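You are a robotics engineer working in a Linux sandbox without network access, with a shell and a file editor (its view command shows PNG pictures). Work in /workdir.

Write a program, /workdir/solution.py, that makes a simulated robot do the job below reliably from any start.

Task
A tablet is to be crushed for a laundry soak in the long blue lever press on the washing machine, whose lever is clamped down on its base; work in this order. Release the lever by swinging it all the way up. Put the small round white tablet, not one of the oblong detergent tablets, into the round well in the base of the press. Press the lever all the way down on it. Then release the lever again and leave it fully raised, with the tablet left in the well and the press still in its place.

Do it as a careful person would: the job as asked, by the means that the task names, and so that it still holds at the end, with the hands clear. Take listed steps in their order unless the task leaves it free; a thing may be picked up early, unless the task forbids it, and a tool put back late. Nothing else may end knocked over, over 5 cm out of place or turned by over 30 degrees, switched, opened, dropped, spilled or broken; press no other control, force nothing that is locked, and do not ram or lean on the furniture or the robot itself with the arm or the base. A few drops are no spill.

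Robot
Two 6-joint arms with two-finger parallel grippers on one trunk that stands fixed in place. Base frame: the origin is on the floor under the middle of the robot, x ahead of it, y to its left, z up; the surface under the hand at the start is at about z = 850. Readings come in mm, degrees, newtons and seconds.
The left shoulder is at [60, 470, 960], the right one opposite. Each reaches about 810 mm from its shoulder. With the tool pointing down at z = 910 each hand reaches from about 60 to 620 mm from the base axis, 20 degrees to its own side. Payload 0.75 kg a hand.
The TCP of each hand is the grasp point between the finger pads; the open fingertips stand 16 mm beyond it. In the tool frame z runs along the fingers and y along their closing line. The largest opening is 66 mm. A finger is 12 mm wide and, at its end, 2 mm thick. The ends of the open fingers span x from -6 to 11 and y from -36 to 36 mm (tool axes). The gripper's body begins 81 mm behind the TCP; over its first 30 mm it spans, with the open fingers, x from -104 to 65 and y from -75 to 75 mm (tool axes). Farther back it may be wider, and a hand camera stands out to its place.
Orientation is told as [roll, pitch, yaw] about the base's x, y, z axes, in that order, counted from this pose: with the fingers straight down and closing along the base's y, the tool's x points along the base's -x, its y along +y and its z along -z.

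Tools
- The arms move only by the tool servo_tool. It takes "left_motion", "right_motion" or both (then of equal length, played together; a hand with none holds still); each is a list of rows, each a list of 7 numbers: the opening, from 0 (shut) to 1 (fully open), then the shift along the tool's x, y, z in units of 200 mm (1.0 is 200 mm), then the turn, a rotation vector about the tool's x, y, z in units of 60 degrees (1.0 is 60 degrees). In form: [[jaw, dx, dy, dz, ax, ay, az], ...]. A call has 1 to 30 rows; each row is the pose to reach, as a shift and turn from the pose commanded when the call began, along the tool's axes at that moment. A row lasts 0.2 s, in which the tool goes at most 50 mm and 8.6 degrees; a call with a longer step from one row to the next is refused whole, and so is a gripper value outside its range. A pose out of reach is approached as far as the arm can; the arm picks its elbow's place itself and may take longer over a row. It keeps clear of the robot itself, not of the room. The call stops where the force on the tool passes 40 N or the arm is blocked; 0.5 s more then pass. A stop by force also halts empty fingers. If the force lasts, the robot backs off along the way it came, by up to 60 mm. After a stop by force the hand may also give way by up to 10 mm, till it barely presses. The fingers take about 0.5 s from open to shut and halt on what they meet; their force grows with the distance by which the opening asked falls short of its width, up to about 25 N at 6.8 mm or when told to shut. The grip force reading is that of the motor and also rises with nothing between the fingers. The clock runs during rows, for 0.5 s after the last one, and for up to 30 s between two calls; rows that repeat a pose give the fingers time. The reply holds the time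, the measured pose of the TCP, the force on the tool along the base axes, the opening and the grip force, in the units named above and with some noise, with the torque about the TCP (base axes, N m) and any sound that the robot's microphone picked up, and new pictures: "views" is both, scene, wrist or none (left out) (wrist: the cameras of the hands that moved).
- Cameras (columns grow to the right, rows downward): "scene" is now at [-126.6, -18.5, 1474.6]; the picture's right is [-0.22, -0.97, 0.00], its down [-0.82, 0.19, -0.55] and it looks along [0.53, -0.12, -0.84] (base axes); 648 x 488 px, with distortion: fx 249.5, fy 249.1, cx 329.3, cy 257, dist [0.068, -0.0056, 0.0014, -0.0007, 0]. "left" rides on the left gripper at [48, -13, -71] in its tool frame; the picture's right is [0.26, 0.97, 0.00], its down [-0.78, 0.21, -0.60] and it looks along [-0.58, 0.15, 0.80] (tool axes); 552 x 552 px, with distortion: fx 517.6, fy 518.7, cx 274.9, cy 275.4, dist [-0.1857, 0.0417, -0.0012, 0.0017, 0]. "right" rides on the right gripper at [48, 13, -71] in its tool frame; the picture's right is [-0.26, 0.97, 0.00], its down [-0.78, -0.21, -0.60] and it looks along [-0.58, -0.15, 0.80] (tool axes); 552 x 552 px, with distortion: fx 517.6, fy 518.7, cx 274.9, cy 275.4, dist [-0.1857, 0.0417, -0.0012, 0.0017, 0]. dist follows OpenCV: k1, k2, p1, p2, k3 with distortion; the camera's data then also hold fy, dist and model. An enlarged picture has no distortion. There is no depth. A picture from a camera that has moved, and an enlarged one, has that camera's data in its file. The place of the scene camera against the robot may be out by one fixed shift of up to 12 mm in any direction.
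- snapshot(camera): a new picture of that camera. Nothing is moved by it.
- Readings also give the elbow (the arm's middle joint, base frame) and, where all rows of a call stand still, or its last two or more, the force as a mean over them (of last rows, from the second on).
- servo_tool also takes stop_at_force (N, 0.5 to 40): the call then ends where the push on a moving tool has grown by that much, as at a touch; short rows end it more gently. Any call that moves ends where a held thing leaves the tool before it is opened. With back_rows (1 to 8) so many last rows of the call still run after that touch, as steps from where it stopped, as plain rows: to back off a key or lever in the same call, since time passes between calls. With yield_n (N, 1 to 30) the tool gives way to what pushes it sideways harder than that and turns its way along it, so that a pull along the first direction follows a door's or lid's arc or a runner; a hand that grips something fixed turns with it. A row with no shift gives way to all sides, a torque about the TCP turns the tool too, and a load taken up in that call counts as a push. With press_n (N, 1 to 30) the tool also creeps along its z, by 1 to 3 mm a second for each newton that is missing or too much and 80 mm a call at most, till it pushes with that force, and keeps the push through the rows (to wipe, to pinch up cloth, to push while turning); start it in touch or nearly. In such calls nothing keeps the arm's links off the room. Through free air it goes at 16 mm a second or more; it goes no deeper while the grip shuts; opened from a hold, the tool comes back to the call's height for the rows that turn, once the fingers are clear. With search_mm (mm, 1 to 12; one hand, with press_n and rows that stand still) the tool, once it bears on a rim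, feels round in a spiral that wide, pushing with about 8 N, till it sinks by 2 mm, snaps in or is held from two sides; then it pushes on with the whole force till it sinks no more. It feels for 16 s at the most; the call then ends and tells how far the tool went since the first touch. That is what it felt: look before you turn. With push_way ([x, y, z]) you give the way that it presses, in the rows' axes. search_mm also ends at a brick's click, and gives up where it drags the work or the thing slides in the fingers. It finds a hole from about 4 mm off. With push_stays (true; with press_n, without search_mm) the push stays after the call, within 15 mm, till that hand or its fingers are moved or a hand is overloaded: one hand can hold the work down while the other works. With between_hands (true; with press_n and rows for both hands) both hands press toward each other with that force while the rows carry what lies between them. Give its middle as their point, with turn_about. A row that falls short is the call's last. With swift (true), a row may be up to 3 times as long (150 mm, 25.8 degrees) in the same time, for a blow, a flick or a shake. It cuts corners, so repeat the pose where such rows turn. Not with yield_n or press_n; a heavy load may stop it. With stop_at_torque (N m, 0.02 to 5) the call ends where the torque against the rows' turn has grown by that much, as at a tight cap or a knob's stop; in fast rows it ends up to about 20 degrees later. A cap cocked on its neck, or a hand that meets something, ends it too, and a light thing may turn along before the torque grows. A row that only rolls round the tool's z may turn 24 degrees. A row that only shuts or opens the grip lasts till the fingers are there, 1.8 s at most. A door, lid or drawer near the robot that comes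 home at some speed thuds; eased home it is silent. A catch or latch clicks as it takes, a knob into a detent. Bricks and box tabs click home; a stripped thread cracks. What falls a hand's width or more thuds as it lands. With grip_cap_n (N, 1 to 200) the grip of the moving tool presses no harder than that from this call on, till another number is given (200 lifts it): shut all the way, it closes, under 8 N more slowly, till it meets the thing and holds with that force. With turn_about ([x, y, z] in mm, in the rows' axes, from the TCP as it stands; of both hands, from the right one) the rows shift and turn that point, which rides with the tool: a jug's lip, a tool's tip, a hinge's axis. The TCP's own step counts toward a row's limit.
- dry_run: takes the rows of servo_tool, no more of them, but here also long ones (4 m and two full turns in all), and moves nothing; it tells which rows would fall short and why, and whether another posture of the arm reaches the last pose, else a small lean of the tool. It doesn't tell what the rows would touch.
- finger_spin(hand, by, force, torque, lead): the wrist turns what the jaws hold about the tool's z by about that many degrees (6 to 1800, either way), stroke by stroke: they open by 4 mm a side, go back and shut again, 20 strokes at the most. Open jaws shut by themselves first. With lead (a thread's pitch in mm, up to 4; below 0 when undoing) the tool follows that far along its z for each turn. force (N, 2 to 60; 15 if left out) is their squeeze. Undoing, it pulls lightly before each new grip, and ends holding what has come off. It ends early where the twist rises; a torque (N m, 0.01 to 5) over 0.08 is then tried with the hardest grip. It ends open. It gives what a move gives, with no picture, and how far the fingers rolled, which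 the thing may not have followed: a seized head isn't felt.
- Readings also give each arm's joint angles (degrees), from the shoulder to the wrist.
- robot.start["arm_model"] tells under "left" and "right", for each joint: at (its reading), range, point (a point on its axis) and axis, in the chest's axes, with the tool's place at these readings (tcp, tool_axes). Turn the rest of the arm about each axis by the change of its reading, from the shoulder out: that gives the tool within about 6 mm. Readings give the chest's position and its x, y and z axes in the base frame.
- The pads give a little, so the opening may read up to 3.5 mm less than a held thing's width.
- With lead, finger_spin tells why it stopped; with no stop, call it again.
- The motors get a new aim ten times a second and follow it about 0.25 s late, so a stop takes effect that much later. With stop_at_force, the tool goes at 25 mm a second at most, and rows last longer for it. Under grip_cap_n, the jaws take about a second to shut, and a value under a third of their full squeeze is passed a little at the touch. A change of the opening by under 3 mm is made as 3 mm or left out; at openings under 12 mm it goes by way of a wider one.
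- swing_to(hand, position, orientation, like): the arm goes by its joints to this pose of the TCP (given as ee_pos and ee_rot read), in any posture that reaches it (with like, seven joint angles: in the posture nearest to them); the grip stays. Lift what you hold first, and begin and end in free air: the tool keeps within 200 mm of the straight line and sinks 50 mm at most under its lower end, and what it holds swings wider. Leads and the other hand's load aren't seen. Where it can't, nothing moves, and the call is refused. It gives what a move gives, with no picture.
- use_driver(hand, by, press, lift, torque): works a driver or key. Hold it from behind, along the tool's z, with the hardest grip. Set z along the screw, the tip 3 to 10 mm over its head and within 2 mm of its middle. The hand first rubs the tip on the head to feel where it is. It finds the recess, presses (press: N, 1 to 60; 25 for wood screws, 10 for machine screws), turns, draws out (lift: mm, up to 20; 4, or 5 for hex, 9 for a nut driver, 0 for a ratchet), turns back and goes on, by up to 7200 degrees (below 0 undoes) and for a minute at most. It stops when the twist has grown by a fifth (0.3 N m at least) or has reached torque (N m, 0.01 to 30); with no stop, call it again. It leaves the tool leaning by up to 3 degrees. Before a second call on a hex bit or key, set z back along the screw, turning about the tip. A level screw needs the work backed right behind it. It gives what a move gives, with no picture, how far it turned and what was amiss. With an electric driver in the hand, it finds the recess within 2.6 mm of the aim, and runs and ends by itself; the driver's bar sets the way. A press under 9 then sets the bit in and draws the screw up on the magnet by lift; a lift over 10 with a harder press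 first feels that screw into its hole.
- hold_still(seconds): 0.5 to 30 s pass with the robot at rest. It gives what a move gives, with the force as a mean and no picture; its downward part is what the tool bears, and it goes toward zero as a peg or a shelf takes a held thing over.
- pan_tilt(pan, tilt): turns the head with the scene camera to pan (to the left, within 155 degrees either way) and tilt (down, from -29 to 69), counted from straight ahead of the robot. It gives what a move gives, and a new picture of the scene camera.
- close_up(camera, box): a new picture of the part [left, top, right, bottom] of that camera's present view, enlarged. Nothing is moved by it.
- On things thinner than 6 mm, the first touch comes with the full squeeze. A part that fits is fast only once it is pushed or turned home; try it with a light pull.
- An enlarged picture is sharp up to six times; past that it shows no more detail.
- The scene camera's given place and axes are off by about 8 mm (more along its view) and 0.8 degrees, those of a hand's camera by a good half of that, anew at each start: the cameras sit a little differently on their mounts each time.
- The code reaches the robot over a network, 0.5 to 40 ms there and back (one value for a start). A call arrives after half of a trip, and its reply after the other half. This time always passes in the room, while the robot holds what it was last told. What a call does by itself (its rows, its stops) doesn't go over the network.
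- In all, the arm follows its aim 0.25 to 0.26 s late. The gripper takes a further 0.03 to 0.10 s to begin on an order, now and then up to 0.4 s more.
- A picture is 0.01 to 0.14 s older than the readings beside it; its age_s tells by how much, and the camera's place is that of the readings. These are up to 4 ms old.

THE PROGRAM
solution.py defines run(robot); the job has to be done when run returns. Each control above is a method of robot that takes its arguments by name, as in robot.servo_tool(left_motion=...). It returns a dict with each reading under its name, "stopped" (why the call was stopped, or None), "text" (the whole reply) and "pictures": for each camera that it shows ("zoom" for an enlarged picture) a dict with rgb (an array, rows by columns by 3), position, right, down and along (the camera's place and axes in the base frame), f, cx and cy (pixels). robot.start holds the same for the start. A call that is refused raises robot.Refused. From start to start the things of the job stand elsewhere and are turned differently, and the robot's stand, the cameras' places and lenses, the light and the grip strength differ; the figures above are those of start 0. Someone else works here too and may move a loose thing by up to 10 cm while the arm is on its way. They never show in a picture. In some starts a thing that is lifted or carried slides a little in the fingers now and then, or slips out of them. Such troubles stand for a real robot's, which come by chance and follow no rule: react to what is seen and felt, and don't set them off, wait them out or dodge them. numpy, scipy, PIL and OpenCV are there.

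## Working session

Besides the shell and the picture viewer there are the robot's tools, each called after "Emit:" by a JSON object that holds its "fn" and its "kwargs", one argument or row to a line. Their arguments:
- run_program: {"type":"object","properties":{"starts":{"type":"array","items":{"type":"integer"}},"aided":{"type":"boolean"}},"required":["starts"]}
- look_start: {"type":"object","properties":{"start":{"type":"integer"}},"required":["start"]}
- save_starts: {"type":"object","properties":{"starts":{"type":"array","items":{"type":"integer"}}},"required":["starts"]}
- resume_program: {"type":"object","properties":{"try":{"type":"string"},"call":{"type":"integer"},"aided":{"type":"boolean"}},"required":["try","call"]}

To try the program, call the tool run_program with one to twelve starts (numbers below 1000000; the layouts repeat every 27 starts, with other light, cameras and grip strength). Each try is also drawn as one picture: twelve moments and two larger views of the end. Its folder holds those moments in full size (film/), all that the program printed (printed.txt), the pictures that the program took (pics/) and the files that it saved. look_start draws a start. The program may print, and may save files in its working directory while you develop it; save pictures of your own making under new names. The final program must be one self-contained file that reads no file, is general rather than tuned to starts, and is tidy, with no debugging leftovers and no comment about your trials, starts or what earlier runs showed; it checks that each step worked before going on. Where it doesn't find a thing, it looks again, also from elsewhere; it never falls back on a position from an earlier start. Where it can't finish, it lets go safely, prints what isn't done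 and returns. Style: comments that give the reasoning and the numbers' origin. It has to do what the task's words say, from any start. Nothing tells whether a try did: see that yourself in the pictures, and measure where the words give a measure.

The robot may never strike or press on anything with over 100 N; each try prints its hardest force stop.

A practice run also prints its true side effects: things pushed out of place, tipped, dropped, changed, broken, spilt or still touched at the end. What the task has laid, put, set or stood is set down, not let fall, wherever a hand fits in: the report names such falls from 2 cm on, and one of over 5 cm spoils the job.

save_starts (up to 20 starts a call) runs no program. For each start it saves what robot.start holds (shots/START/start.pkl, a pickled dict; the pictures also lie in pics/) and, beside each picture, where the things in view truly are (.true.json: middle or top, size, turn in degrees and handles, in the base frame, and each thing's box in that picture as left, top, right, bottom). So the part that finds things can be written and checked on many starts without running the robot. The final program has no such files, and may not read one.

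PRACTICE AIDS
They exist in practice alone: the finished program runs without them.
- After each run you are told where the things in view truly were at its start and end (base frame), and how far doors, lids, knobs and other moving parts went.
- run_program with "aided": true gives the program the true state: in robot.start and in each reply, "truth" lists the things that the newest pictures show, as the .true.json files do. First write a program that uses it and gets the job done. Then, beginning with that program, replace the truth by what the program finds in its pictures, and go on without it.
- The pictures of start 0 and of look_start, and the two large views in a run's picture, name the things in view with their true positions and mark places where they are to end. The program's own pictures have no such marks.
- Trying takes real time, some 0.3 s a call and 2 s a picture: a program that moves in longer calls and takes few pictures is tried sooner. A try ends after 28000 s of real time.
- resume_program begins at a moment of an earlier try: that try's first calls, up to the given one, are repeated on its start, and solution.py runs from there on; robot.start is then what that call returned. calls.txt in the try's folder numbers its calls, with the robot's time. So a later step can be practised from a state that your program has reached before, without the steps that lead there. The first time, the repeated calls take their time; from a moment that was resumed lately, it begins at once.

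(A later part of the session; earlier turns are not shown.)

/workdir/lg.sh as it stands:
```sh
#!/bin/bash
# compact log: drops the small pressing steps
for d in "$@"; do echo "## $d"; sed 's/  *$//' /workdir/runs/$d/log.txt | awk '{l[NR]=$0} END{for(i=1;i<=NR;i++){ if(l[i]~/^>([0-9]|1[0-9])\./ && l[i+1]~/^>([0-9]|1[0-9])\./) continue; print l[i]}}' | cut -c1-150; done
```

Emit:
{"fn": "run_program", "kwargs": {
  "starts": [47,48,49,50,51,52,53,54],
  "aided": true
}}

```text
start 47: the program ran to its end; ended at 381 s after 316 calls; force stops 0; side effects: none; picture: runs/138_start47/film.png
truly, at the start (base frame, mm): crusher lever middle [406.0, 0.0, 885.0], turned to 0.0 degrees (shut -100.0, open 0.0); tablet middle [399.0, -120.0, 879.0], turned 90.0 degrees; pill crusher top [439.0, 0.0, 863.0], turned -90.0 degrees; gall soap bar middle [399.0, -120.0, 863.0], turned 90.0 degrees; button middle [419.0, 100.0, 852.0], turned 90.0 degrees; pill crusher middle [409.0, 0.0, 872.0], turned -90.0 degrees; washing machine program dial middle [299.0, -65.0, 776.0], turned to -0.0 degrees (shut 0.0, open 315.0); washing machine soap drawer middle [390.0, 116.0, 770.0], slid to 0.0 (shut 0.0, open 200.0); sponge middle [500.0, -280.0, 866.0]; dosing cup middle [569.0, 140.0, 880.0], turned 90.0 degrees; washing machine power button middle [307.0, -220.0, 760.0], slid to -0.0 (shut 0.0, open 2.0); bottle cap middle [669.0, 20.0, 1063.0], turned -90.0 degrees; washing machine start button middle [307.0, -325.0, 760.0], slid to -0.0 (shut 0.0, open 2.0); tumble dryer start button middle [287.0, 305.0, 760.0], slid to -0.0 (shut 0.0, open 2.0)
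truly, at the end (base frame, mm): crusher lever middle [504.0, -1.0, 968.0], turned to -100.0 degrees (shut -100.0, open 0.0); tablet middle [-24716.0, 40790.0, -99997.0], turned 97.0 degrees; pill crusher top [440.0, -1.0, 863.0], turned -90.0 degrees; sponge middle [500.0, -280.0, 866.0]; cleaning cloth middle [468.0, 402.0, 853.0], its own corners [[579.0, 288.0, 854.0], [584.0, 505.0, 853.0], [364.0, 512.0, 854.0], [359.0, 294.0, 853.0]], 100% lying open; gall soap bar middle [400.0, -119.0, 863.0], turned 90.0 degrees; dosing cup middle [569.0, 140.0, 880.0], turned 90.0 degrees; spray bottle trigger middle [776.0, -263.0, 1075.0], turned to -0.0 degrees (shut 0.0, open 20.0); button middle [419.0, 100.0, 852.0], turned 90.0 degrees; bottle cap middle [669.0, 20.0, 1063.0], turned -90.0 degrees; detergent tablet middle [668.0, -230.0, 861.0], turned 102.0 degrees; spray bottle middle [770.0, -299.0, 985.0], turned -100.0 degrees; detergent tablet middle [668.0, -170.0, 861.0], turned 108.0 degrees; tablet tub middle [689.0, -200.0, 872.0], turned 90.0 degrees; washing machine start button middle [307.0, -325.0, 760.0], slid to -0.0 (shut 0.0, open 2.0); detergent tablet middle [710.0, -230.0, 861.0], turned 90.0 degrees
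truly, parts that move: crusher lever turns from -100 (shut) to 0 (open) degrees: 0 at the start, -100 to 0 on the way, -100 at the end; washing machine program dial turns from 0 (shut) to 315 (open) degrees: -0 at the start, -0 to -0 on the way, -0 at the end; washing machine soap drawer slides from 0 (shut) to 200 (open) mm: 0 at the start, 0 to 0 on the way, 0 at the end; washing machine power button slides from 0 (shut) to 2 (open) mm: -0 at the start, -0 to -0 on the way, -0 at the end; washing machine start button slides from 0 (shut) to 2 (open) mm: -0 at the start, -0 to -0 on the way, -0 at the end; tumble dryer start button slides from 0 (shut) to 2 (open) mm: -0 at the start, -0 to -0 on the way, -0 at the end; spray bottle trigger turns from 0 (shut) to 20 (open) degrees: -0 at the start, -0 to -0 on the way, -0 at the end; tumble dryer power button slides from 0 (shut) to 2 (open) mm: -0 at the start, -0 to -0 on the way, -0 at the end
Done: the tablet lies crushed in the well, and the lever is fully raised.

start 48: the program ran to its end; ended at 537 s after 450 calls; force stops 1, the hardest at 40 N; side effects: none; picture: runs/138_start48/film.png
truly, at the start (base frame, mm): crusher lever middle [398.0, 50.0, 885.0], turned to 0.0 degrees (shut -100.0, open 0.0); tablet middle [391.0, -70.0, 879.0], turned 90.0 degrees; pill crusher top [431.0, 50.0, 863.0], turned -90.0 degrees; gall soap bar middle [391.0, -70.0, 863.0], turned 90.0 degrees; button middle [411.0, 150.0, 852.0], turned 90.0 degrees; pill crusher middle [401.0, 50.0, 872.0], turned -90.0 degrees; dosing cup middle [561.0, 190.0, 880.0], turned 90.0 degrees; washing machine program dial middle [299.0, -15.0, 776.0], turned to -0.0 degrees (shut 0.0, open 315.0);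 sponge middle [500.0, -230.0, 866.0]; bottle cap middle [661.0, 70.0, 1063.0], turned -90.0 degrees; washing machine soap drawer middle [390.0, 166.0, 770.0], slid to 0.0 (shut 0.0, open 200.0); washing machine power button middle [307.0, -170.0, 760.0], slid to -0.0 (shut 0.0, open 2.0); tumble dryer start button middle [287.0, 355.0, 760.0], slid to -0.0 (shut 0.0, open 2.0); washing machine start button middle [307.0, -275.0, 760.0], slid to -0.0 (shut 0.0, open 2.0); cleaning cloth middle [468.0, 452.0, 853.0], its own corners [[579.0, 338.0, 854.0], [584.0, 555.0, 853.0], [364.0, 562.0, 854.0], [359.0, 344.0, 853.0]], 100% lying open; laundry liquid bottle middle [661.0, 70.0, 959.0], turned -90.0 degrees
truly, at the end (base frame, mm): crusher lever middle [496.0, 59.0, 968.0], turned to -100.0 degrees (shut -100.0, open 0.0); tablet middle [-24700.0, 40850.0, -99997.0], turned 76.0 degrees; pill crusher top [432.0, 54.0, 863.0], turned -85.0 degrees; sponge middle [500.0, -230.0, 866.0]; dosing cup middle [561.0, 190.0, 880.0], turned 90.0 degrees; bottle cap middle [661.0, 70.0, 1063.0], turned -90.0 degrees; button middle [411.0, 150.0, 852.0], turned 90.0 degrees; cleaning cloth middle [468.0, 452.0, 853.0], its own corners [[579.0, 338.0, 854.0], [584.0, 555.0, 853.0], [364.0, 562.0, 854.0], [359.0, 344.0, 853.0]], 100% lying open; spray bottle trigger middle [768.0, -213.0, 1075.0], turned to -0.0 degrees (shut 0.0, open 20.0); gall soap bar middle [391.0, -69.0, 863.0], turned 90.0 degrees; pill crusher middle [402.0, 51.0, 872.0], turned -85.0 degrees; laundry liquid bottle middle [661.0, 70.0, 959.0], turned -90.0 degrees; detergent tablet middle [660.0, -180.0, 861.0], turned 102.0 degrees; spray bottle middle [761.0, -250.0, 985.0], turned -100.0 degrees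; washing machine start button middle [307.0, -275.0, 760.0], slid to -0.0 (shut 0.0, open 2.0); washing machine soap drawer middle [390.0, 166.0, 770.0], slid to 0.0 (shut 0.0, open 200.0)
truly, parts that move: crusher lever turns from -100 (shut) to 0 (open) degrees: 0 at the start, -100 to 0 on the way, -100 at the end; washing machine program dial turns from 0 (shut) to 315 (open) degrees: -0 at the start, -0 to -0 on the way, -0 at the end; washing machine soap drawer slides from 0 (shut) to 200 (open) mm: 0 at the start, 0 to 0 on the way, 0 at the end; washing machine power button slides from 0 (shut) to 2 (open) mm: -0 at the start, -0 to -0 on the way, -0 at the end; tumble dryer start button slides from 0 (shut) to 2 (open) mm: -0 at the start, -0 to -0 on the way, -0 at the end; washing machine start button slides from 0 (shut) to 2 (open) mm: -0 at the start, -0 to -0 on the way, -0 at the end; spray bottle trigger turns from 0 (shut) to 20 (open) degrees: -0 at the start, -0 to -0 on the way, -0 at the end; tumble dryer power button slides from 0 (shut) to 2 (open) mm: -0 at the start, -0 to -0 on the way, -0 at the end
Done: the tablet lies crushed in the well, and the lever is fully raised.

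start 49: the program ran to its end; ended at 390 s after 326 calls; force stops 0; side effects: none; picture: runs/138_start49/film.png
truly, at the start (base frame, mm): crusher lever middle [437.0, -14.0, 885.0], turned to 0.0 degrees (shut -100.0, open 0.0); tablet middle [430.0, -134.0, 879.0], turned 90.0 degrees; pill crusher top [470.0, -14.0, 863.0], turned -90.0 degrees; gall soap bar middle [430.0, -134.0, 863.0], turned 90.0 degrees; button middle [450.0, 86.0, 852.0], turned 90.0 degrees; pill crusher middle [440.0, -14.0, 872.0], turned -90.0 degrees; washing machine program dial middle [299.0, -115.0, 776.0], turned to -0.0 degrees (shut 0.0, open 315.0); washing machine soap drawer middle [390.0, 66.0, 770.0], slid to 0.0 (shut 0.0, open 200.0); tumble dryer start button middle [287.0, 255.0, 760.0], slid to -0.0 (shut 0.0, open 2.0); washing machine power button middle [307.0, -270.0, 760.0], slid to -0.0 (shut 0.0, open 2.0); dosing cup middle [600.0, 126.0, 880.0], turned 90.0 degrees; cleaning cloth middle [468.0, 352.0, 853.0], its own corners [[579.0, 238.0, 854.0], [584.0, 455.0, 853.0], [364.0, 462.0, 854.0], [359.0, 244.0, 853.0]], 100% lying open; sponge middle [500.0, -330.0, 866.0]
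truly, at the end (base frame, mm): crusher lever middle [534.0, -8.0, 968.0], turned to -100.0 degrees (shut -100.0, open 0.0); tablet middle [-24700.0, 40750.0, -99997.0], turned 97.0 degrees; pill crusher top [470.0, -12.0, 863.0], turned -87.0 degrees; sponge middle [500.0, -330.0, 866.0]; cleaning cloth middle [468.0, 352.0, 853.0], its own corners [[579.0, 238.0, 854.0], [584.0, 455.0, 853.0], [364.0, 462.0, 854.0], [359.0, 244.0, 853.0]], 100% lying open; gall soap bar middle [433.0, -133.0, 863.0], turned 90.0 degrees; button middle [450.0, 86.0, 852.0], turned 90.0 degrees; dosing cup middle [600.0, 126.0, 880.0], turned 90.0 degrees; spray bottle trigger middle [807.0, -278.0, 1075.0], turned to -0.0 degrees (shut 0.0, open 20.0); bottle cap middle [700.0, 6.0, 1063.0], turned -90.0 degrees; detergent tablet middle [699.0, -244.0, 861.0], turned 102.0 degrees; pill crusher middle [440.0, -13.0, 872.0], turned -87.0 degrees; detergent tablet middle [699.0, -184.0, 861.0], turned 108.0 degrees; tablet tub middle [720.0, -214.0, 872.0], turned 90.0 degrees; face cloth middle [728.0, 352.0, 853.0], its own corners [[827.0, 248.0, 853.0], [833.0, 446.0, 854.0], [634.0, 452.0, 854.0], [628.0, 255.0, 854.0]], 100% lying open; spray bottle middle [800.0, -315.0, 985.0], turned -100.0 degrees
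truly, parts that move: crusher lever turns from -100 (shut) to 0 (open) degrees: 0 at the start, -100 to 0 on the way, -100 at the end; washing machine program dial turns from 0 (shut) to 315 (open) degrees: -0 at the start, -0 to -0 on the way, -0 at the end; washing machine soap drawer slides from 0 (shut) to 200 (open) mm: 0 at the start, 0 to 0 on the way, 0 at the end; tumble dryer start button slides from 0 (shut) to 2 (open) mm: -0 at the start, -0 to -0 on the way, -0 at the end; washing machine power button slides from 0 (shut) to 2 (open) mm: -0 at the start, -0 to -0 on the way, -0 at the end; tumble dryer power button slides from 0 (shut) to 2 (open) mm: -0 at the start, -0 to -0 on the way, -0 at the end; washing machine start button slides from 0 (shut) to 2 (open) mm: -0 at the start, -0 to -0 on the way, -0 at the end; spray bottle trigger turns from 0 (shut) to 20 (open) degrees: -0 at the start, -0 to -0 on the way, -0 at the end
Done: the tablet lies crushed in the well, and the lever is fully raised.

start 50: the program ran to its end; ended at 459 s after 408 calls; force stops 0; side effects: none; picture: runs/138_start50/film.png
truly, at the start (base frame, mm): crusher lever middle [459.0, 50.0, 885.0], turned to 0.0 degrees (shut -100.0, open 0.0); tablet middle [452.0, -70.0, 879.0], turned 90.0 degrees; pill crusher top [492.0, 50.0, 863.0], turned -90.0 degrees; gall soap bar middle [452.0, -70.0, 863.0], turned 90.0 degrees; pill crusher middle [462.0, 50.0, 872.0], turned -90.0 degrees; button middle [472.0, 150.0, 852.0], turned 90.0 degrees; washing machine program dial middle [349.0, -15.0, 776.0], turned to -0.0 degrees (shut 0.0, open 315.0); washing machine power button middle [357.0, -170.0, 760.0], slid to -0.0 (shut 0.0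, open 2.0); sponge middle [550.0, -230.0, 866.0]; washing machine soap drawer middle [440.0, 166.0, 770.0], slid to 0.0 (shut 0.0, open 200.0); washing machine start button middle [357.0, -275.0, 760.0], slid to -0.0 (shut 0.0, open 2.0)
truly, at the end (base frame, mm): crusher lever middle [556.0, 54.0, 968.0], turned to -100.0 degrees (shut -100.0, open 0.0); tablet middle [-24650.0, 40850.0, -99997.0], turned 96.0 degrees; pill crusher top [492.0, 51.0, 863.0], turned -87.0 degrees; sponge middle [550.0, -230.0, 866.0]; button middle [472.0, 150.0, 852.0], turned 90.0 degrees; cleaning cloth middle [518.0, 452.0, 853.0], its own corners [[629.0, 338.0, 854.0], [634.0, 555.0, 853.0], [414.0, 562.0, 854.0], [409.0, 344.0, 853.0]], 100% lying open; dosing cup middle [622.0, 190.0, 880.0], turned 90.0 degrees; gall soap bar middle [453.0, -69.0, 863.0], turned 90.0 degrees; bottle cap middle [722.0, 70.0, 1063.0], turned -90.0 degrees; pill crusher middle [462.0, 50.0, 872.0], turned -87.0 degrees; washing machine start button middle [357.0, -275.0, 760.0], slid to -0.0 (shut 0.0, open 2.0); tumble dryer start button middle [337.0, 355.0, 760.0], slid to -0.0 (shut 0.0, open 2.0); washing machine soap drawer middle [440.0, 166.0, 770.0], slid to 0.0 (shut 0.0, open 200.0); spray bottle trigger middle [829.0, -213.0, 1075.0], turned to -0.0 degrees (shut 0.0, open 20.0); washing machine power button middle [357.0, -170.0, 760.0], slid to -0.0 (shut 0.0, open 2.0); tumble dryer power button middle [337.0, 460.0, 760.0], slid to -0.0 (shut 0.0, open 2.0)
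truly, parts that move: crusher lever turns from -100 (shut) to 0 (open) degrees: 0 at the start, -100 to 0 on the way, -100 at the end; washing machine program dial turns from 0 (shut) to 315 (open) degrees: -0 at the start, -0 to -0 on the way, -0 at the end; washing machine power button slides from 0 (shut) to 2 (open) mm: -0 at the start, -0 to -0 on the way, -0 at the end; washing machine soap drawer slides from 0 (shut) to 200 (open) mm: 0 at the start, 0 to 0 on the way, 0 at the end; washing machine start button slides from 0 (shut) to 2 (open) mm: -0 at the start, -0 to -0 on the way, -0 at the end; tumble dryer start button slides from 0 (shut) to 2 (open) mm: -0 at the start, -0 to -0 on the way, -0 at the end; tumble dryer power button slides from 0 (shut) to 2 (open) mm: -0 at the start, -0 to -0 on the way, -0 at the end; spray bottle trigger turns from 0 (shut) to 20 (open) degrees: -0 at the start, -0 to -0 on the way, -0 at the end
Done: the tablet lies crushed in the well, and the lever is fully raised.

start 51: the program ran to its end; ended at 446 s after 374 calls; force stops 3, the hardest at 40 N; side effects: none; picture: runs/138_start51/film.png
truly, at the start (base frame, mm): crusher lever middle [380.0, 0.0, 885.0], turned to 0.0 degrees (shut -100.0, open 0.0); tablet middle [373.0, -120.0, 879.0], turned 90.0 degrees; pill crusher top [413.0, 0.0, 863.0], turned -90.0 degrees; gall soap bar middle [373.0, -120.0, 863.0], turned 90.0 degrees; button middle [393.0, 100.0, 852.0], turned 90.0 degrees; pill crusher middle [383.0, 0.0, 872.0], turned -90.0 degrees; washing machine program dial middle [299.0, -65.0, 776.0], turned to -0.0 degrees (shut 0.0, open 315.0); dosing cup middle [543.0, 140.0, 880.0], turned 90.0 degrees; bottle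 cap middle [643.0, 20.0, 1063.0], turned -90.0 degrees; washing machine soap drawer middle [390.0, 116.0, 770.0], slid to 0.0 (shut 0.0, open 200.0); sponge middle [500.0, -280.0, 866.0]; washing machine power button middle [307.0, -220.0, 760.0], slid to -0.0 (shut 0.0, open 2.0); laundry liquid bottle middle [643.0, 20.0, 959.0], turned -90.0 degrees; tumble dryer start button middle [287.0, 305.0, 760.0], slid to -0.0 (shut 0.0, open 2.0)
truly, at the end (base frame, mm): crusher lever middle [477.0, -1.0, 968.0], turned to -100.0 degrees (shut -100.0, open 0.0); tablet middle [-24700.0, 40800.0, -99997.0], turned 95.0 degrees; pill crusher top [413.0, -3.0, 863.0], turned -89.0 degrees; sponge middle [500.0, -280.0, 866.0]; cleaning cloth middle [468.0, 402.0, 853.0], its own corners [[579.0, 288.0, 854.0], [584.0, 505.0, 853.0], [364.0, 512.0, 854.0], [359.0, 294.0, 853.0]], 100% lying open; spray bottle trigger middle [750.0, -263.0, 1075.0], turned to -0.0 degrees (shut 0.0, open 20.0); dosing cup middle [543.0, 140.0, 880.0], turned 90.0 degrees; gall soap bar middle [374.0, -118.0, 863.0], turned 90.0 degrees; bottle cap middle [643.0, 20.0, 1063.0], turned -90.0 degrees; button middle [393.0, 100.0, 852.0], turned 90.0 degrees; detergent tablet middle [642.0, -230.0, 861.0], turned 102.0 degrees; spray bottle middle [743.0, -300.0, 985.0], turned -100.0 degrees; detergent tablet middle [642.0, -170.0, 861.0], turned 108.0 degrees; tablet tub middle [663.0, -200.0, 872.0], turned 90.0 degrees; detergent tablet middle [684.0, -230.0, 861.0], turned 90.0 degrees; washing machine start button middle [307.0, -325.0, 760.0], slid to -0.0 (shut 0.0, open 2.0)
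truly, parts that move: crusher lever turns from -100 (shut) to 0 (open) degrees: 0 at the start, -100 to 0 on the way, -100 at the end; washing machine program dial turns from 0 (shut) to 315 (open) degrees: -0 at the start, -0 to -0 on the way, -0 at the end; washing machine soap drawer slides from 0 (shut) to 200 (open) mm: 0 at the start, 0 to 0 on the way, 0 at the end; washing machine power button slides from 0 (shut) to 2 (open) mm: -0 at the start, -0 to -0 on the way, -0 at the end; tumble dryer start button slides from 0 (shut) to 2 (open) mm: -0 at the start, -0 to -0 on the way, -0 at the end; tumble dryer power button slides from 0 (shut) to 2 (open) mm: -0 at the start, -0 to -0 on the way, -0 at the end; washing machine start button slides from 0 (shut) to 2 (open) mm: -0 at the start, -0 to -0 on the way, -0 at the end; spray bottle trigger turns from 0 (shut) to 20 (open) degrees: -0 at the start, -0 to -0 on the way, -0 at the end
Done: the tablet lies crushed in the well, and the lever is fully raised.

start 52: the program ran to its end; ended at 597 s after 486 calls; force stops 3, the hardest at 40 N; side effects: none; picture: runs/138_start52/film.png
truly, at the start (base frame, mm): crusher lever middle [437.0, 53.0, 885.0], turned to 0.0 degrees (shut -100.0, open 0.0); tablet middle [430.0, -67.0, 879.0], turned 90.0 degrees; pill crusher top [470.0, 53.0, 863.0], turned -90.0 degrees; gall soap bar middle [430.0, -67.0, 863.0], turned 90.0 degrees; pill crusher middle [440.0, 53.0, 872.0], turned -90.0 degrees; button middle [450.0, 153.0, 852.0], turned 90.0 degrees; washing machine program dial middle [299.0, -65.0, 776.0], turned to -0.0 degrees (shut 0.0, open 315.0); washing machine soap drawer middle [390.0, 116.0, 770.0], slid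 to 0.0 (shut 0.0, open 200.0); sponge middle [500.0, -280.0, 866.0]; washing machine power button middle [307.0, -220.0, 760.0], slid to -0.0 (shut 0.0, open 2.0); tumble dryer start button middle [287.0, 305.0, 760.0], slid to -0.0 (shut 0.0, open 2.0); dosing cup middle [600.0, 193.0, 880.0], turned 90.0 degrees; bottle cap middle [700.0, 73.0, 1063.0], turned -90.0 degrees
truly, at the end (base frame, mm): crusher lever middle [534.0, 65.0, 968.0], turned to -99.9 degrees (shut -100.0, open 0.0); pill crusher top [471.0, 56.0, 863.0], turned -82.0 degrees; sponge middle [500.0, -280.0, 866.0]; cleaning cloth middle [468.0, 402.0, 853.0], its own corners [[579.0, 288.0, 854.0], [584.0, 505.0, 853.0], [364.0, 512.0, 854.0], [359.0, 294.0, 853.0]], 100% lying open; button middle [450.0, 153.0, 852.0], turned 90.0 degrees; dosing cup middle [600.0, 193.0, 880.0], turned 90.0 degrees; bottle cap middle [700.0, 73.0, 1063.0], turned -90.0 degrees; gall soap bar middle [433.0, -64.0, 863.0], turned 90.0 degrees; pill crusher middle [441.0, 52.0, 872.0], turned -82.0 degrees; spray bottle trigger middle [807.0, -211.0, 1075.0], turned to -0.0 degrees (shut 0.0, open 20.0); washing machine start button middle [307.0, -325.0, 760.0], slid to -0.0 (shut 0.0, open 2.0); laundry liquid bottle middle [700.0, 73.0, 959.0], turned -90.0 degrees; tumble dryer start button middle [287.0, 305.0, 760.0], slid to -0.0 (shut 0.0, open 2.0); washing machine power button middle [307.0, -220.0, 760.0], slid to -0.0 (shut 0.0, open 2.0); detergent tablet middle [699.0, -177.0, 861.0], turned 102.0 degrees; washing machine soap drawer middle [390.0, 116.0, 770.0], slid to 0.0 (shut 0.0, open 200.0)
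truly, parts that move: crusher lever turns from -100 (shut) to 0 (open) degrees: 0 at the start, -100 to 0 on the way, -99.9 at the end; washing machine program dial turns from 0 (shut) to 315 (open) degrees: -0 at the start, -0 to -0 on the way, -0 at the end; washing machine soap drawer slides from 0 (shut) to 200 (open) mm: 0 at the start, 0 to 0 on the way, 0 at the end; washing machine power button slides from 0 (shut) to 2 (open) mm: -0 at the start, -0 to -0 on the way, -0 at the end; tumble dryer start button slides from 0 (shut) to 2 (open) mm: -0 at the start, -0 to -0 on the way, -0 at the end; tumble dryer power button slides from 0 (shut) to 2 (open) mm: -0 at the start, -0 to -0 on the way, -0 at the end; washing machine start button slides from 0 (shut) to 2 (open) mm: -0 at the start, -0 to -0 on the way, -0 at the end; spray bottle trigger turns from 0 (shut) to 20 (open) degrees: -0 at the start, -0 to -0 on the way, -0 at the end
the hold on the base gave way; looking again
Done: the tablet lies crushed in the well, and the lever is fully raised.

start 53: the program ran to its end; ended at 516 s after 424 calls; force stops 3, the hardest at 40 N; side effects: pill crusher was pushed out of place; picture: runs/138_start53/film.png
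truly, at the start (base frame, mm): crusher lever middle [437.0, 53.0, 885.0], turned to 0.0 degrees (shut -100.0, open 0.0); tablet middle [430.0, -67.0, 879.0], turned 90.0 degrees; pill crusher top [470.0, 53.0, 863.0], turned -90.0 degrees; button middle [450.0, 153.0, 852.0], turned 90.0 degrees; pill crusher middle [440.0, 53.0, 872.0], turned -90.0 degrees; sponge middle [500.0, -280.0, 866.0]; cleaning cloth middle [468.0, 402.0, 853.0], its own corners [[579.0, 288.0, 854.0], [584.0, 505.0, 853.0], [364.0, 512.0, 854.0], [359.0, 294.0, 853.0]], 100% lying open; washing machine soap drawer middle [390.0, 116.0, 770.0], slid to 0.0 (shut 0.0, open 200.0); tumble dryer start button middle [287.0, 305.0, 760.0], slid to -0.0 (shut 0.0, open 2.0); dosing cup middle [600.0, 193.0, 880.0], turned 90.0 degrees; gall soap bar middle [430.0, -67.0, 863.0], turned 90.0 degrees; washing machine start button middle [307.0, -325.0, 760.0], slid to -0.0 (shut 0.0, open 2.0); bottle cap middle [700.0, 73.0, 1063.0], turned -90.0 degrees; tumble dryer power button middle [287.0, 410.0, 760.0], slid to -0.0 (shut 0.0, open 2.0)
truly, at the end (base frame, mm): crusher lever middle [629.0, 54.0, 968.0], turned to -81.4 degrees (shut -100.0, open 0.0); pill crusher top [592.0, 50.0, 863.0], turned -85.0 degrees; sponge middle [500.0, -280.0, 866.0]; cleaning cloth middle [468.0, 402.0, 853.0], its own corners [[579.0, 288.0, 854.0], [584.0, 505.0, 853.0], [364.0, 512.0, 854.0], [359.0, 294.0, 853.0]], 100% lying open; button middle [450.0, 153.0, 852.0], turned 90.0 degrees; dosing cup middle [600.0, 193.0, 880.0], turned 90.0 degrees; bottle cap middle [701.0, 73.0, 1063.0], turned -90.0 degrees; gall soap bar middle [431.0, -65.0, 863.0], turned 90.0 degrees; spray bottle trigger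 middle [807.0, -211.0, 1075.0], turned to -0.0 degrees (shut 0.0, open 20.0); pill crusher middle [562.0, 48.0, 872.0], turned -85.0 degrees; laundry liquid bottle middle [701.0, 73.0, 959.0], turned -90.0 degrees; detergent tablet middle [699.0, -177.0, 861.0], turned 102.0 degrees; washing machine soap drawer middle [390.0, 116.0, 770.0], slid to 0.0 (shut 0.0, open 200.0); spray bottle middle [800.0, -248.0, 985.0], turned -100.0 degrees
truly, parts that move: crusher lever turns from -100 (shut) to 0 (open) degrees: 0 at the start, -100 to 0 on the way, -81.4 at the end; washing machine soap drawer slides from 0 (shut) to 200 (open) mm: 0 at the start, 0 to 0 on the way, 0 at the end; tumble dryer start button slides from 0 (shut) to 2 (open) mm: -0 at the start, -0 to -0 on the way, -0 at the end; washing machine start button slides from 0 (shut) to 2 (open) mm: -0 at the start, -0 to -0 on the way, -0 at the end; tumble dryer power button slides from 0 (shut) to 2 (open) mm: -0 at the start, -0 to -0 on the way, -0 at the end; spray bottle trigger turns from 0 (shut) to 20 (open) degrees: -0 at the start, -0 to -0 on the way, -0 at the end; washing machine power button slides from 0 (shut) to 2 (open) mm: -0 at the start, -0 to -0 on the way, -0 at the end; washing machine program dial turns from 0 (shut) to 315 (open) degrees: -0 at the start, -0 to -0 on the way, -0 at the end
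the hold on the base gave way; looking again
Stopped, as the press isn't to be seen from the side. Not done: release the lever again.

start 54: the program ran to its end; ended at 380 s after 315 calls; force stops 0; side effects: none; picture: runs/138_start54/film.png
truly, at the start (base frame, mm): crusher lever middle [396.0, 0.0, 885.0], turned to 0.0 degrees (shut -100.0, open 0.0); tablet middle [389.0, -120.0, 879.0], turned 90.0 degrees; pill crusher top [429.0, 0.0, 863.0], turned -90.0 degrees; gall soap bar middle [389.0, -120.0, 863.0], turned 90.0 degrees; button middle [409.0, 100.0, 852.0], turned 90.0 degrees; pill crusher middle [399.0, 0.0, 872.0], turned -90.0 degrees; washing machine program dial middle [299.0, -65.0, 776.0], turned to -0.0 degrees (shut 0.0, open 315.0); bottle cap middle [659.0, 20.0, 1063.0], turned -90.0 degrees; dosing cup middle [559.0, 140.0, 880.0], turned 90.0 degrees; washing machine soap drawer middle [390.0, 116.0, 770.0], slid to 0.0 (shut 0.0, open 200.0); sponge middle [500.0, -280.0, 866.0]; washing machine power button middle [307.0, -220.0, 760.0], slid to -0.0 (shut 0.0, open 2.0); laundry liquid bottle middle [659.0, 20.0, 959.0], turned -90.0 degrees; washing machine start button middle [307.0, -325.0, 760.0], slid to -0.0 (shut 0.0, open 2.0)
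truly, at the end (base frame, mm): crusher lever middle [494.0, -4.0, 968.0], turned to -100.0 degrees (shut -100.0, open 0.0); tablet middle [-24700.0, 40800.0, -99997.0], turned 95.0 degrees; pill crusher top [430.0, -2.0, 863.0], turned -92.0 degrees; sponge middle [500.0, -280.0, 866.0]; cleaning cloth middle [468.0, 402.0, 853.0], its own corners [[579.0, 288.0, 854.0], [584.0, 505.0, 853.0], [364.0, 512.0, 854.0], [359.0, 294.0, 853.0]], 100% lying open; spray bottle trigger middle [766.0, -263.0, 1075.0], turned to -0.0 degrees (shut 0.0, open 20.0); gall soap bar middle [388.0, -116.0, 863.0], turned 90.0 degrees; dosing cup middle [559.0, 140.0, 880.0], turned 90.0 degrees; button middle [409.0, 100.0, 852.0], turned 90.0 degrees; bottle cap middle [659.0, 20.0, 1063.0], turned -90.0 degrees; detergent tablet middle [658.0, -230.0, 861.0], turned 102.0 degrees; spray bottle middle [759.0, -300.0, 985.0], turned -100.0 degrees; detergent tablet middle [658.0, -170.0, 861.0], turned 108.0 degrees; tablet tub middle [679.0, -200.0, 872.0], turned 90.0 degrees; detergent tablet middle [700.0, -230.0, 861.0], turned 90.0 degrees; washing machine start button middle [307.0, -325.0, 760.0], slid to -0.0 (shut 0.0, open 2.0)
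truly, parts that move: crusher lever turns from -100 (shut) to 0 (open) degrees: 0 at the start, -100 to 0 on the way, -100 at the end; washing machine program dial turns from 0 (shut) to 315 (open) degrees: -0 at the start, -0 to -0 on the way, -0 at the end; washing machine soap drawer slides from 0 (shut) to 200 (open) mm: 0 at the start, 0 to 0 on the way, 0 at the end; washing machine power button slides from 0 (shut) to 2 (open) mm: -0 at the start, -0 to -0 on the way, -0 at the end; washing machine start button slides from 0 (shut) to 2 (open) mm: -0 at the start, -0 to -0 on the way, -0 at the end; tumble dryer start button slides from 0 (shut) to 2 (open) mm: -0 at the start, -0 to -0 on the way, -0 at the end; spray bottle trigger turns from 0 (shut) to 20 (open) degrees: -0 at the start, -0 to -0 on the way, -0 at the end; washer tap turns from 0 (shut) to 90 (open) degrees: 90 at the start, 90 to 90 on the way, 90 at the end
Done: the tablet lies crushed in the well, and the lever is fully raised.
```

```bash
cd /workdir; for s in 47 48 49 50 51 52 53 54; do echo -n "$s: "; grep -E '^(free|  extra|DOWN)' runs/138_start$s/log.txt | awk '/^free/{printf "f%s free%s |",$3,$2} /extra/{printf " x%s %s",$2,$4} /DOWN/{printf " | %s %s",$2,$3}'; echo; done; for s in 53 52 51; do echo "## $s"; ./lg.sh 138_start$s | grep -v -E '^(seek|sight|approach|close|down|grip|carry|  off|  extra|free)' | cut -c1-110; done
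```

```text
47: f3843 free-0.52 | x1.63 L-9.8 | -0.0 L0.0
48: f3996 free0.2 | x1.69 L-10.1 x2.16 L-8.4 | 0.0 L0.0
49: f3437 free-0.7 | x1.67 L-10.3 | -0.0 L0.0
50: f2845 free-1.4 | x1.64 L-10.9 x2.15 L-10.4 x2.56 L-9.8 | 0.0 L0.0
51: f3939 free-0.03 | x1.69 L-10.2 | -0.1 L0.0
52: f3822 free0.07 | x1.64 L-8.9 | -0.0 L0.0
53: f4290 free-0.16 | x1.72 L-10.2 | -0.1 L0.0
54: f3876 free0.28 | x1.65 L-10.0 | -0.0 L0.0
## 53
## 138_start53
side view 0.0 [450.6  50.1] -0.2 L0.0 P440,53/0
[14] pin [-44.4  20.9   8.9]
>38.0 felt 35.62 f3000 H[ 0.6 -0.8  0.3] F22,28 L-35.4 P441,53/0
stopped in row 12 (right hand): the arm was blocked (hand on something outs
>72.0 felt 59.60 f3629 H[2.6 0.4 2. ] F13,2 L-58.8 P447,57/2
stopped in row 6 (right hand): the force on the tool passed its limit at 40
>72.0 felt 66.45 f3629 H[ 2.1 -1.3  2.6] F3,1 L-64.2 P452,55/2
pin [-55.1   1.2   9.3]
stopped in row 12 (right hand): the arm was blocked (hand on something outs
>105.0 felt 83.07 f3629 H[ 3.9 -0.5  5.4] F19,4 L-79.6 P465,58/6
pin [-54.4   0.6   9. ]
>105.0 felt 103.43 f3629 H[-0.7 -1.4 -0.2] F23,28 L-93.4 P476,57/10
side view 95.0 [36.   5.3] 10.5 L-93.7 P476,57/10
drag [-36.   -5.3] [-36.7  -5.3   0.3] L-93.8 P439,51/10
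pin [-54.9   1.4   9.1]
>105.0 felt 102.45 f3629 H[1.9 0.2 0. ] F24,29 L-100.0 P451,53/12
side view 100.9 [ 9.4 -1.8] 11.1 L-100.0 P452,51/10
drag [-9.4  1.8] [-9.8  1.5 -0.1] L-100.0 P442,52/10
[123] seek 0.8 [ -21.1 -120.8   16. ]
seat 0.69 [31.2  1.3 19. ] T[474.0, 60.0, 869.0]/0 L-100.0 P444,55/9
[162] pin [50.7 28.1 12.6]
>72.0 felt 72.03 f3629 H[-1.1 -0.2 -0.1] F23,26 L-75.5 P434,57/3
>38.0 felt 38.36 f3637 H[-2.8 -1.9 -0.1] F23,23 L-40.3 P431,54/4
>21.0 felt 23.12 f3733 H[-0.3  0.1 -0.4] F23,21 L-24.3 P431,54/4
>24.1 felt 22.68 f4290 H[-0.  -0.  -0.2] F23,20 L-23.9 P431,54/4
>23.1 felt 22.56 f4290 H[ 0.  0. -0.] F23,20 L-23.9 P431,54/4
>22.1 felt 21.83 f4290 H[0.1 0.1 0. ] F23,20 L-23.2 P431,54/4
>21.1 felt 21.25 f4290 H[-0.1 -0.1 -0. ] F22,21 L-22.5 P431,54/4
>20.1 felt 20.38 f4290 H[0. 0. 0.] F23,22 L-21.6 P431,54/4
>14.1 felt 13.93 f4290 H[-0.   0.1 -0.1] F25,22 L-16.6 P430,55/3
>6.4 felt 7.97 f4290 H[-0.1 -0.   0.1] F28,24 L-10.2 P430,57/2
pin [51.6 26.5 14.5]
>0.5 felt 0.01 f4290 H[ 0.1  0.  -0.1] F30,23 L0.0 P431,56/-1
side view -0.1 [-10.4   2.4] 0.4 L0.0 P431,56/-1
drag [10.4 -2.4] [ 9.  -2.1  0. ] L0.0 P440,54/-1
DOWN -0.1 L0.0 P440,54/-1
[328] pin [-43.8  19.8  13.4]
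>38.0 felt 38.89 f4290 H[ 0.9 -2.4  4.2] F26,23 L-36.8 P442,50/1/T2
stopped in row 10 (right hand): the force on the tool passed its limit at 4
>72.0 felt 57.84 f4055 H[ 2.5 -2.6  5.1] F22,2 L-57.3 P451,49/1
stopped in row 7 (right hand): the force on the tool passed its limit at 40
>72.0 felt 64.87 f4055 H[ 1.4 -0.8  1.5] F3,2 L-62.1 P457,53/2
pin [-54.5   0.5  13.2]
>105.0 felt 121.57 f4055 H[-10.3  -1.1 -11.9] F5,22 L-81.4 P562,48/5
the hold on the base gave way; looking again
  25s BAD q0.18 z1 a31.5 [566.8  52.    5.8]
  26s BAD q0.18 z0 a31.4 [566.8  52.    5.8]
  28s BAD q0.18 z0 a31.6 [566.8  51.9   5.8]
  29s BAD q0.18 z0 a31.7 [566.8  51.9   5.8]
  31s BAD q0.18 z1 a31.2 [566.9  51.9   5.8]
  32s BAD q0.18 z0 a31.3 [566.9  51.9   5.8]
Stopped, as the press isn't to be seen from the side. Not done: release the lever again.
## 52
## 138_start52
side view 0.0 [438.5  62.4] 0.4 L0.0 P440,53/0
[14] pin [-42.8  19.7  13.2]
>38.0 felt 36.76 f3000 H[ 0.6  0.4 -0.1] F20,27 L-36.8 P441,51/1
stopped in row 11 (right hand): the force on the tool passed its limit at 4
>72.0 felt 61.10 f3327 H[3.8 0.8 0.9] F19,1 L-60.7 P449,54/2
pin [-54.3   1.   13.1]
>72.0 felt 70.20 f3327 H[ 1.1  1.  -0.4] F26,31 L-69.1 P451,52/3
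pin [-53.4   0.4  13. ]
stopped in row 7 (right hand): the force on the tool passed its limit at 40
>105.0 felt 77.60 f3802 H[ 0.1 -0.4  0.3] F24,1 L-78.4 P455,48/5
pin [-52.5  -0.8  13. ]
>105.0 felt 104.44 f3802 H[-5.2 -3.8 -0.3] F27,26 L-96.0 P474,42/11
side view 97.6 [ 35.4 -11.1] 10.2 L-96.5 P476,40/10
drag [-35.4  11.1] [-36.2  11.8  -0.1] L-96.6 P440,49/8
pin [-53.2  -0.5  12.7]
>105.0 felt 105.66 f3802 H[-4.  -2.9 -0.2] F21,28 L-100.0 P457,47/10
side view 100.9 [14.2 -6.8] 8.4 L-100.0 P459,44/8
drag [-14.2   6.8] [-13.7   6.4   0.2] L-100.0 P446,48/7
[137] seek 0.79 [ -15.9 -121.6   16. ]
seat 0.68 [26.5 -0.1 19. ] T[473.0, 53.0, 869.0]/0 L-99.9 P448,51/6
[178] pin [50.5 27.7 12.7]
>72.0 felt 71.55 f3802 H[-0.4 -0.5 -0.2] F29,26 L-72.8 P446,49/4
>38.0 felt 37.14 f3683 H[-0.  -0.2 -0.2] F25,26 L-38.2 P446,49/4
>21.0 felt 22.39 f3455 H[-0.1  0.7 -0.1] F20,25 L-23.0 P445,50/4
>23.4 felt 21.40 f3822 H[-0.   0.1 -0.1] F20,26 L-22.2 P445,50/4
>22.4 felt 21.28 f3822 H[ 0.1  0.1 -0. ] F24,26 L-22.1 P445,50/4
>21.4 felt 20.52 f3822 H[ 0.   0.  -0.1] F20,27 L-21.4 P445,50/4
>20.4 felt 20.16 f3822 H[ 0.  -0.1  0.1] F20,26 L-21.0 P445,50/4
>13.4 felt 13.31 f3822 H[0. 0. 0.] F22,27 L-14.0 P445,50/4
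>6.6 felt 8.31 f3822 H[ 0.1  0.2 -0.1] F32,26 L-8.9 P445,50/4
pin [48.9 28.8 12.2]
>0.5 felt -0.03 f3822 H[-0.  -0.1 -0.1] F24,25 L-0.3 P445,51/4
side view -0.0 [ 0.8 -1.2] 4.7 L0.0 P445,51/4
DOWN -0.0 L0.0 P445,51/4
[325] pin [-44.   22.   12.2]
>38.0 felt 37.99 f3822 H[ 0.2 -1.3  0.8] F28,26 L-37.6 P446,49/6
>72.0 felt 66.74 f3824 H[ 2.4 -1.6  3.1] F32,27 L-65.8 P449,50/7/T2
pin [-54.6   1.5  12.7]
stopped in row 11 (right hand): the force on the tool passed its limit at 4
>105.0 felt 94.55 f4300 H[-6.  -4.  -0.2] F11,7 L-88.3 P472,47/10
pin [-52.7   1.7  12.6]
>105.0 felt 121.28 f4300 H[-15.   -7.6  -0.2] F6,26 L-93.0 P463,39/12
the hold on the base gave way; looking again
side view 93.3 [ 22.7 -12.6] 11.6 L-93.0 P462,40/11
pin [-45.   20.8  11. ]
drag [-22.5  12.5] [-23.6  14.2   0.2] L-92.8 P438,52/9
pin [-54.3   1.7  11.1]
>105.0 felt 102.19 f4300 H[-1.3 -0.3 -0.2] F34,25 L-98.2 P453,58/11
side view 99.2 [12.6  2.9] 8.4 L-98.5 P456,54/8
drag [-12.6  -2.9] [-14.9  -0.6   0.1] L-99.0 P441,53/7
pin [-56.    1.7  11. ]
>105.0 felt 102.83 f4300 H[-1.4 -0.6 -0.2] F27,25 L-100.0 P453,59/10
side view 100.8 [12.3  4.1] 8.4 L-100.0 P455,55/8
drag [-12.3  -4.1] [-14.   -3.7  -0.1] L-100.0 P441,52/8
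[473] seat 0.28 [ 38.2 -15.6  19. ] T? L-99.9 P441,52/8
Done: the tablet lies crushed in the well, and the lever is fully raised.
## 51
## 138_start51
side view -0.0 [379.    7.1] 0.0 L0.0 P383,0/0
[14] pin [-43.7  20.2  13.8]
>38.0 felt 36.75 f3000 H[-0.4 -0.4 -0.4] F23,27 L-36.5 P385,-4/2
>72.0 felt 70.43 f3328 H[ 1.3 -0.8  0.3] F26,26 L-70.0 P386,-4/2/T1
pin [-53.8   1.1  13.2]
stopped in row 5 (right hand): the force on the tool passed its limit at 40
>105.0 felt 71.12 f3743 H[0.5 0.3 0.2] F4,4 L-71.7 P388,-5/3
pin [-54.3  -0.4  13.2]
stopped in row 5 (right hand): the force on the tool passed its limit at 40
>105.0 felt 73.29 f3743 H[ 0.  -0.7  0.3] F13,5 L-74.4 P389,-9/4
pin [-51.2  -0.   13.2]
>105.0 felt 100.72 f3743 H[ 0.2 -1.5  0.4] F33,31 L-100.0 P392,-13/6/T1
side view 101.1 [ 10.2 -12.1] 5.4 L-100.0 P394,-13/5
drag [-10.2  12.1] [-8.6 13.7 -0.2] L-100.0 P385,-3/1
[98] seek 0.78 [ -10.6 -125.    16. ]
seat 0.72 [32.  1. 19.] T[417.0, 0.0, 869.0]/0 L-99.9 P384,0/1
[136] pin [51.5 27.7 12.8]
>72.0 felt 70.97 f3743 H[-1.6 -1.1 -0.7] F24,25 L-71.9 P382,-2/-1
>38.0 felt 38.07 f3471 H[-2.  -1.1 -0.6] F21,24 L-37.9 P380,-4/-1
>21.0 felt 22.71 f3489 H[-0.  -0.1 -0.5] F22,24 L-22.0 P380,-4/-1
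>23.7 felt 22.50 f3939 H[-0.1 -0.2 -0.5] F22,23 L-21.6 P380,-4/0
>22.7 felt 22.32 f3939 H[-0.1  0.1  0. ] F21,24 L-21.5 P380,-4/0
>21.7 felt 21.85 f3939 H[0. 0. 0.] F21,23 L-21.0 P380,-4/0
>20.7 felt 20.66 f3939 H[-0.1 -0.   0. ] F17,22 L-19.8 P380,-4/0
>13.7 felt 13.39 f3939 H[-0.   0.1  0. ] F18,23 L-12.1 P380,-4/0
>9.9 felt 11.57 f3939 H[-0.1 -0.   0. ] F22,22 L-10.2 P379,-3/0
pin [50.8 27.4 12.4]
>0.5 felt 1.86 f3939 H[-0.1  0.2  0. ] F30,20 L0.0 P379,-3/-2
side view -0.1 [-5.3 -2.9] -1.3 L0.0 P379,-3/-2
drag [5.3 2.9] [3.6 1.9 0.3] L0.0 P383,-1/-2
DOWN -0.1 L0.0 P383,-1/-2
[293] pin [-43.5  20.   12.3]
>38.0 felt 38.86 f3939 H[ 0.2 -1.2  0.3] F24,28 L-38.1 P384,-4/-1
>72.0 felt 68.72 f3714 H[ 1.2 -1.4  1.4] F34,27 L-68.0 P386,-3/0/T1
pin [-54.4   2.3  11.8]
stopped in row 10 (right hand): the force on the tool passed its limit at 4
>105.0 felt 86.69 f4300 H[-0.   1.3  0.5] F12,4 L-88.2 P391,-3/1
pin [-53.   -0.8  11.9]
>105.0 felt 104.07 f4300 H[ 0.3 -2.2  0.5] F29,28 L-100.0 P400,-7/4
side view 101.1 [17.7 -7. ] 2.7 L-100.0 P402,-9/2
drag [-17.7   7. ] [-18.5   6.1  -0.1] L-100.0 P383,-4/2
[362] seat 0.4 [27.9 -4.5 19. ] T[-24700.0, 40800.0, -99997.0]/1 L-100.0 P383,-4/1
Done: the tablet lies crushed in the well, and the lever is fully raised.
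```

View /workdir/runs/138_start53/film.png

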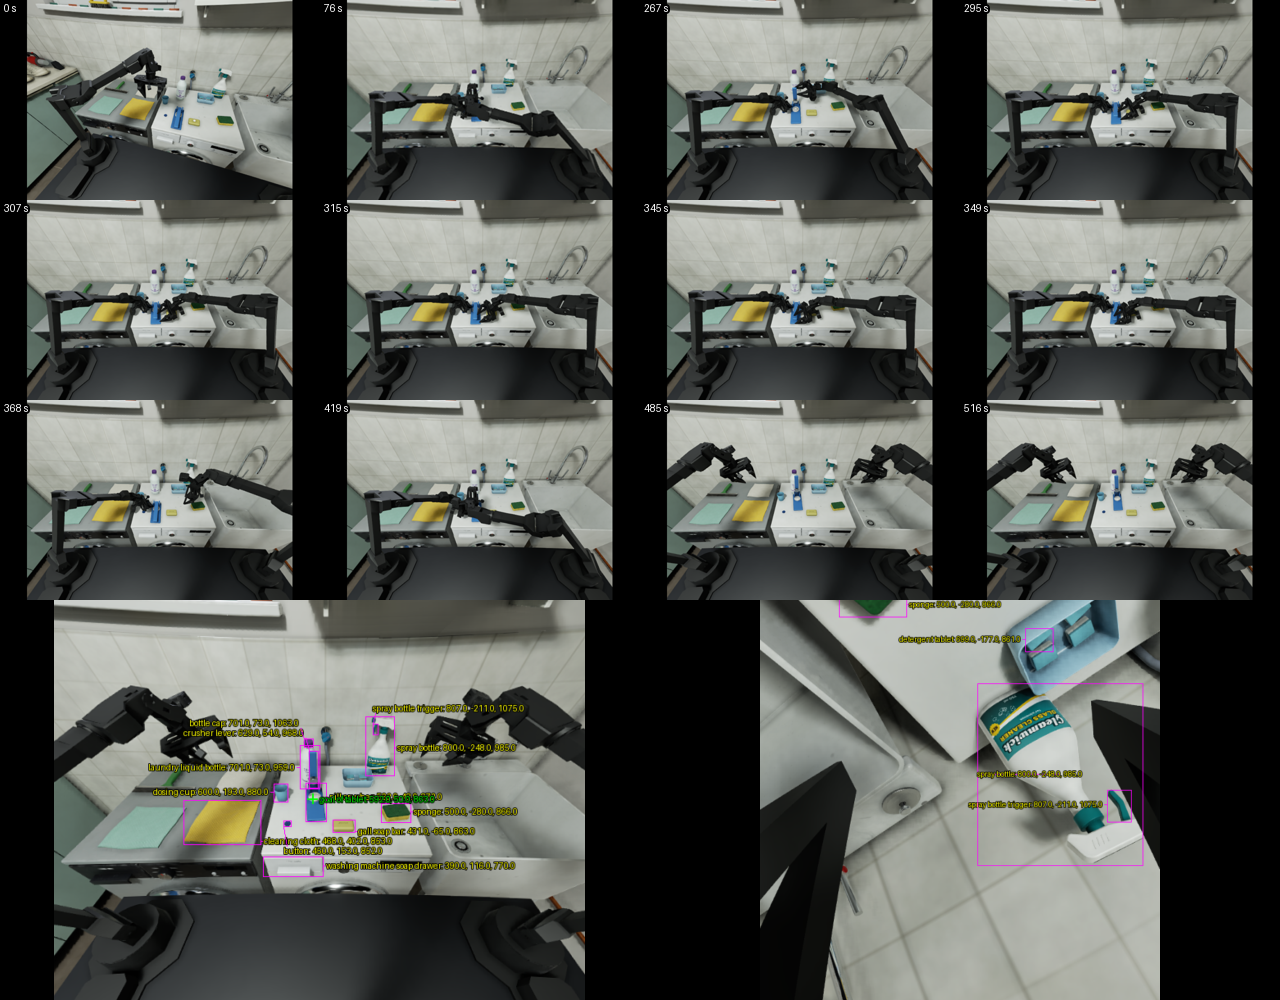

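```bash
cd /workdir; head -8 runs/113_start34/printed.txt | cut -c1-200; cat runs/1[2-3]*/log.txt runs/09*/log.txt 2>/dev/null | grep '^stopped' | sed -E 's/row [0-9]+/row N/' | sort | uniq -c; grep -n -i -E 'stopped|blocked' runs/138_start53/calls.txt | head; sed -n 328,350p runs/138_start53/calls.txt; cat runs/1*/log.txt | grep -E '^>(38|72|105)\.0' | awk '{print $1}' | sort | uniq -c; for d in runs/13[078]_* runs/121_*; do grep -E '^>21.0' $d/log.txt | head -1 | awk '{printf "%s ",$4}'; done
```

```text
f 3240.7688016224242
1.0 27.15/-25.9 26.98/-25.8 26.94/-25.6 26.71/-25.4 26.17/-25.0 Fz [3.96, -0.39, 18.33]
0.75 26.18/-24.9 26.12/-24.9 26.01/-24.8 25.81/-24.6 25.53/-24.3 Fz [4.96, 1.95, 12.91]
0.5 25.51/-24.3 25.47/-24.2 25.33/-24.2 25.23/-24.0 25.02/-23.8 Fz [3.38, -0.93, 8.27]
0.25 25.05/-23.8 24.98/-23.8 25.00/-23.7 24.92/-23.7 24.79/-23.5 Fz [4.16, 1.06, 3.99]
22.8 23.55 -22.4; 20.8 22.37 -21.2; 18.8 20.59 -19.3; 16.8 18.89 -17.7; 14.8 16.55 -15.3; 12.8 14.43 -13.1; 12.3 14.14 -12.9; 11.8 13.01 -11.8; 11.3 12.58 -11.3; 10.8 12.15 -10.9; 10.3 11.6 -10.3; 9.8
off 9.51/-8.2 9.52/-8.2 9.55/-8.2 9.57/-8.3 9.62/-8.3 9.69/-8.3 9.77/-8.4 Fz [1.48, 1.0, 1.18]
free 393.4 GONE [-8.8, ([438.0, 32.0], 1.0)]
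      2 stopped in row N (right hand): the arm was blocked (hand on something outs
      7 stopped in row N (right hand): the force on the tool passed its limit at 4
     12 stopped in row N (right hand): the force on the tool passed its limit at 40
328 378.8 s snapshot
329 382.8 s servo_tool
330 384.8 s servo_tool
331 385.5 s servo_tool
332 387.0 s servo_tool
333 387.7 s servo_tool
334 389.4 s servo_tool
335 391.0 s servo_tool
336 391.9 s servo_tool
337 393.5 s servo_tool
338 394.4 s servo_tool
339 395.3 s servo_tool
340 399.3 s servo_tool
341 400.0 s servo_tool
342 401.9 s servo_tool
343 402.6 s servo_tool
344 403.9 s servo_tool
345 405.3 s servo_tool
346 406.2 s servo_tool
347 407.1 s servo_tool
348 408.1 s servo_tool
349 411.3 s servo_tool
350 411.3 s snapshot
     62 >105.0
     84 >38.0
     87 >72.0
f3910 f1500 f2084 f2033 f3082 f2871 f2347 f2758 f2200 f1793 f1500 f1576 f2423 f2137 f3436 f3574 f3112 f2481 f3489 f3455 f3733 f3570 f2842 f2459 f2445 f1670 f1500 f1534 
```

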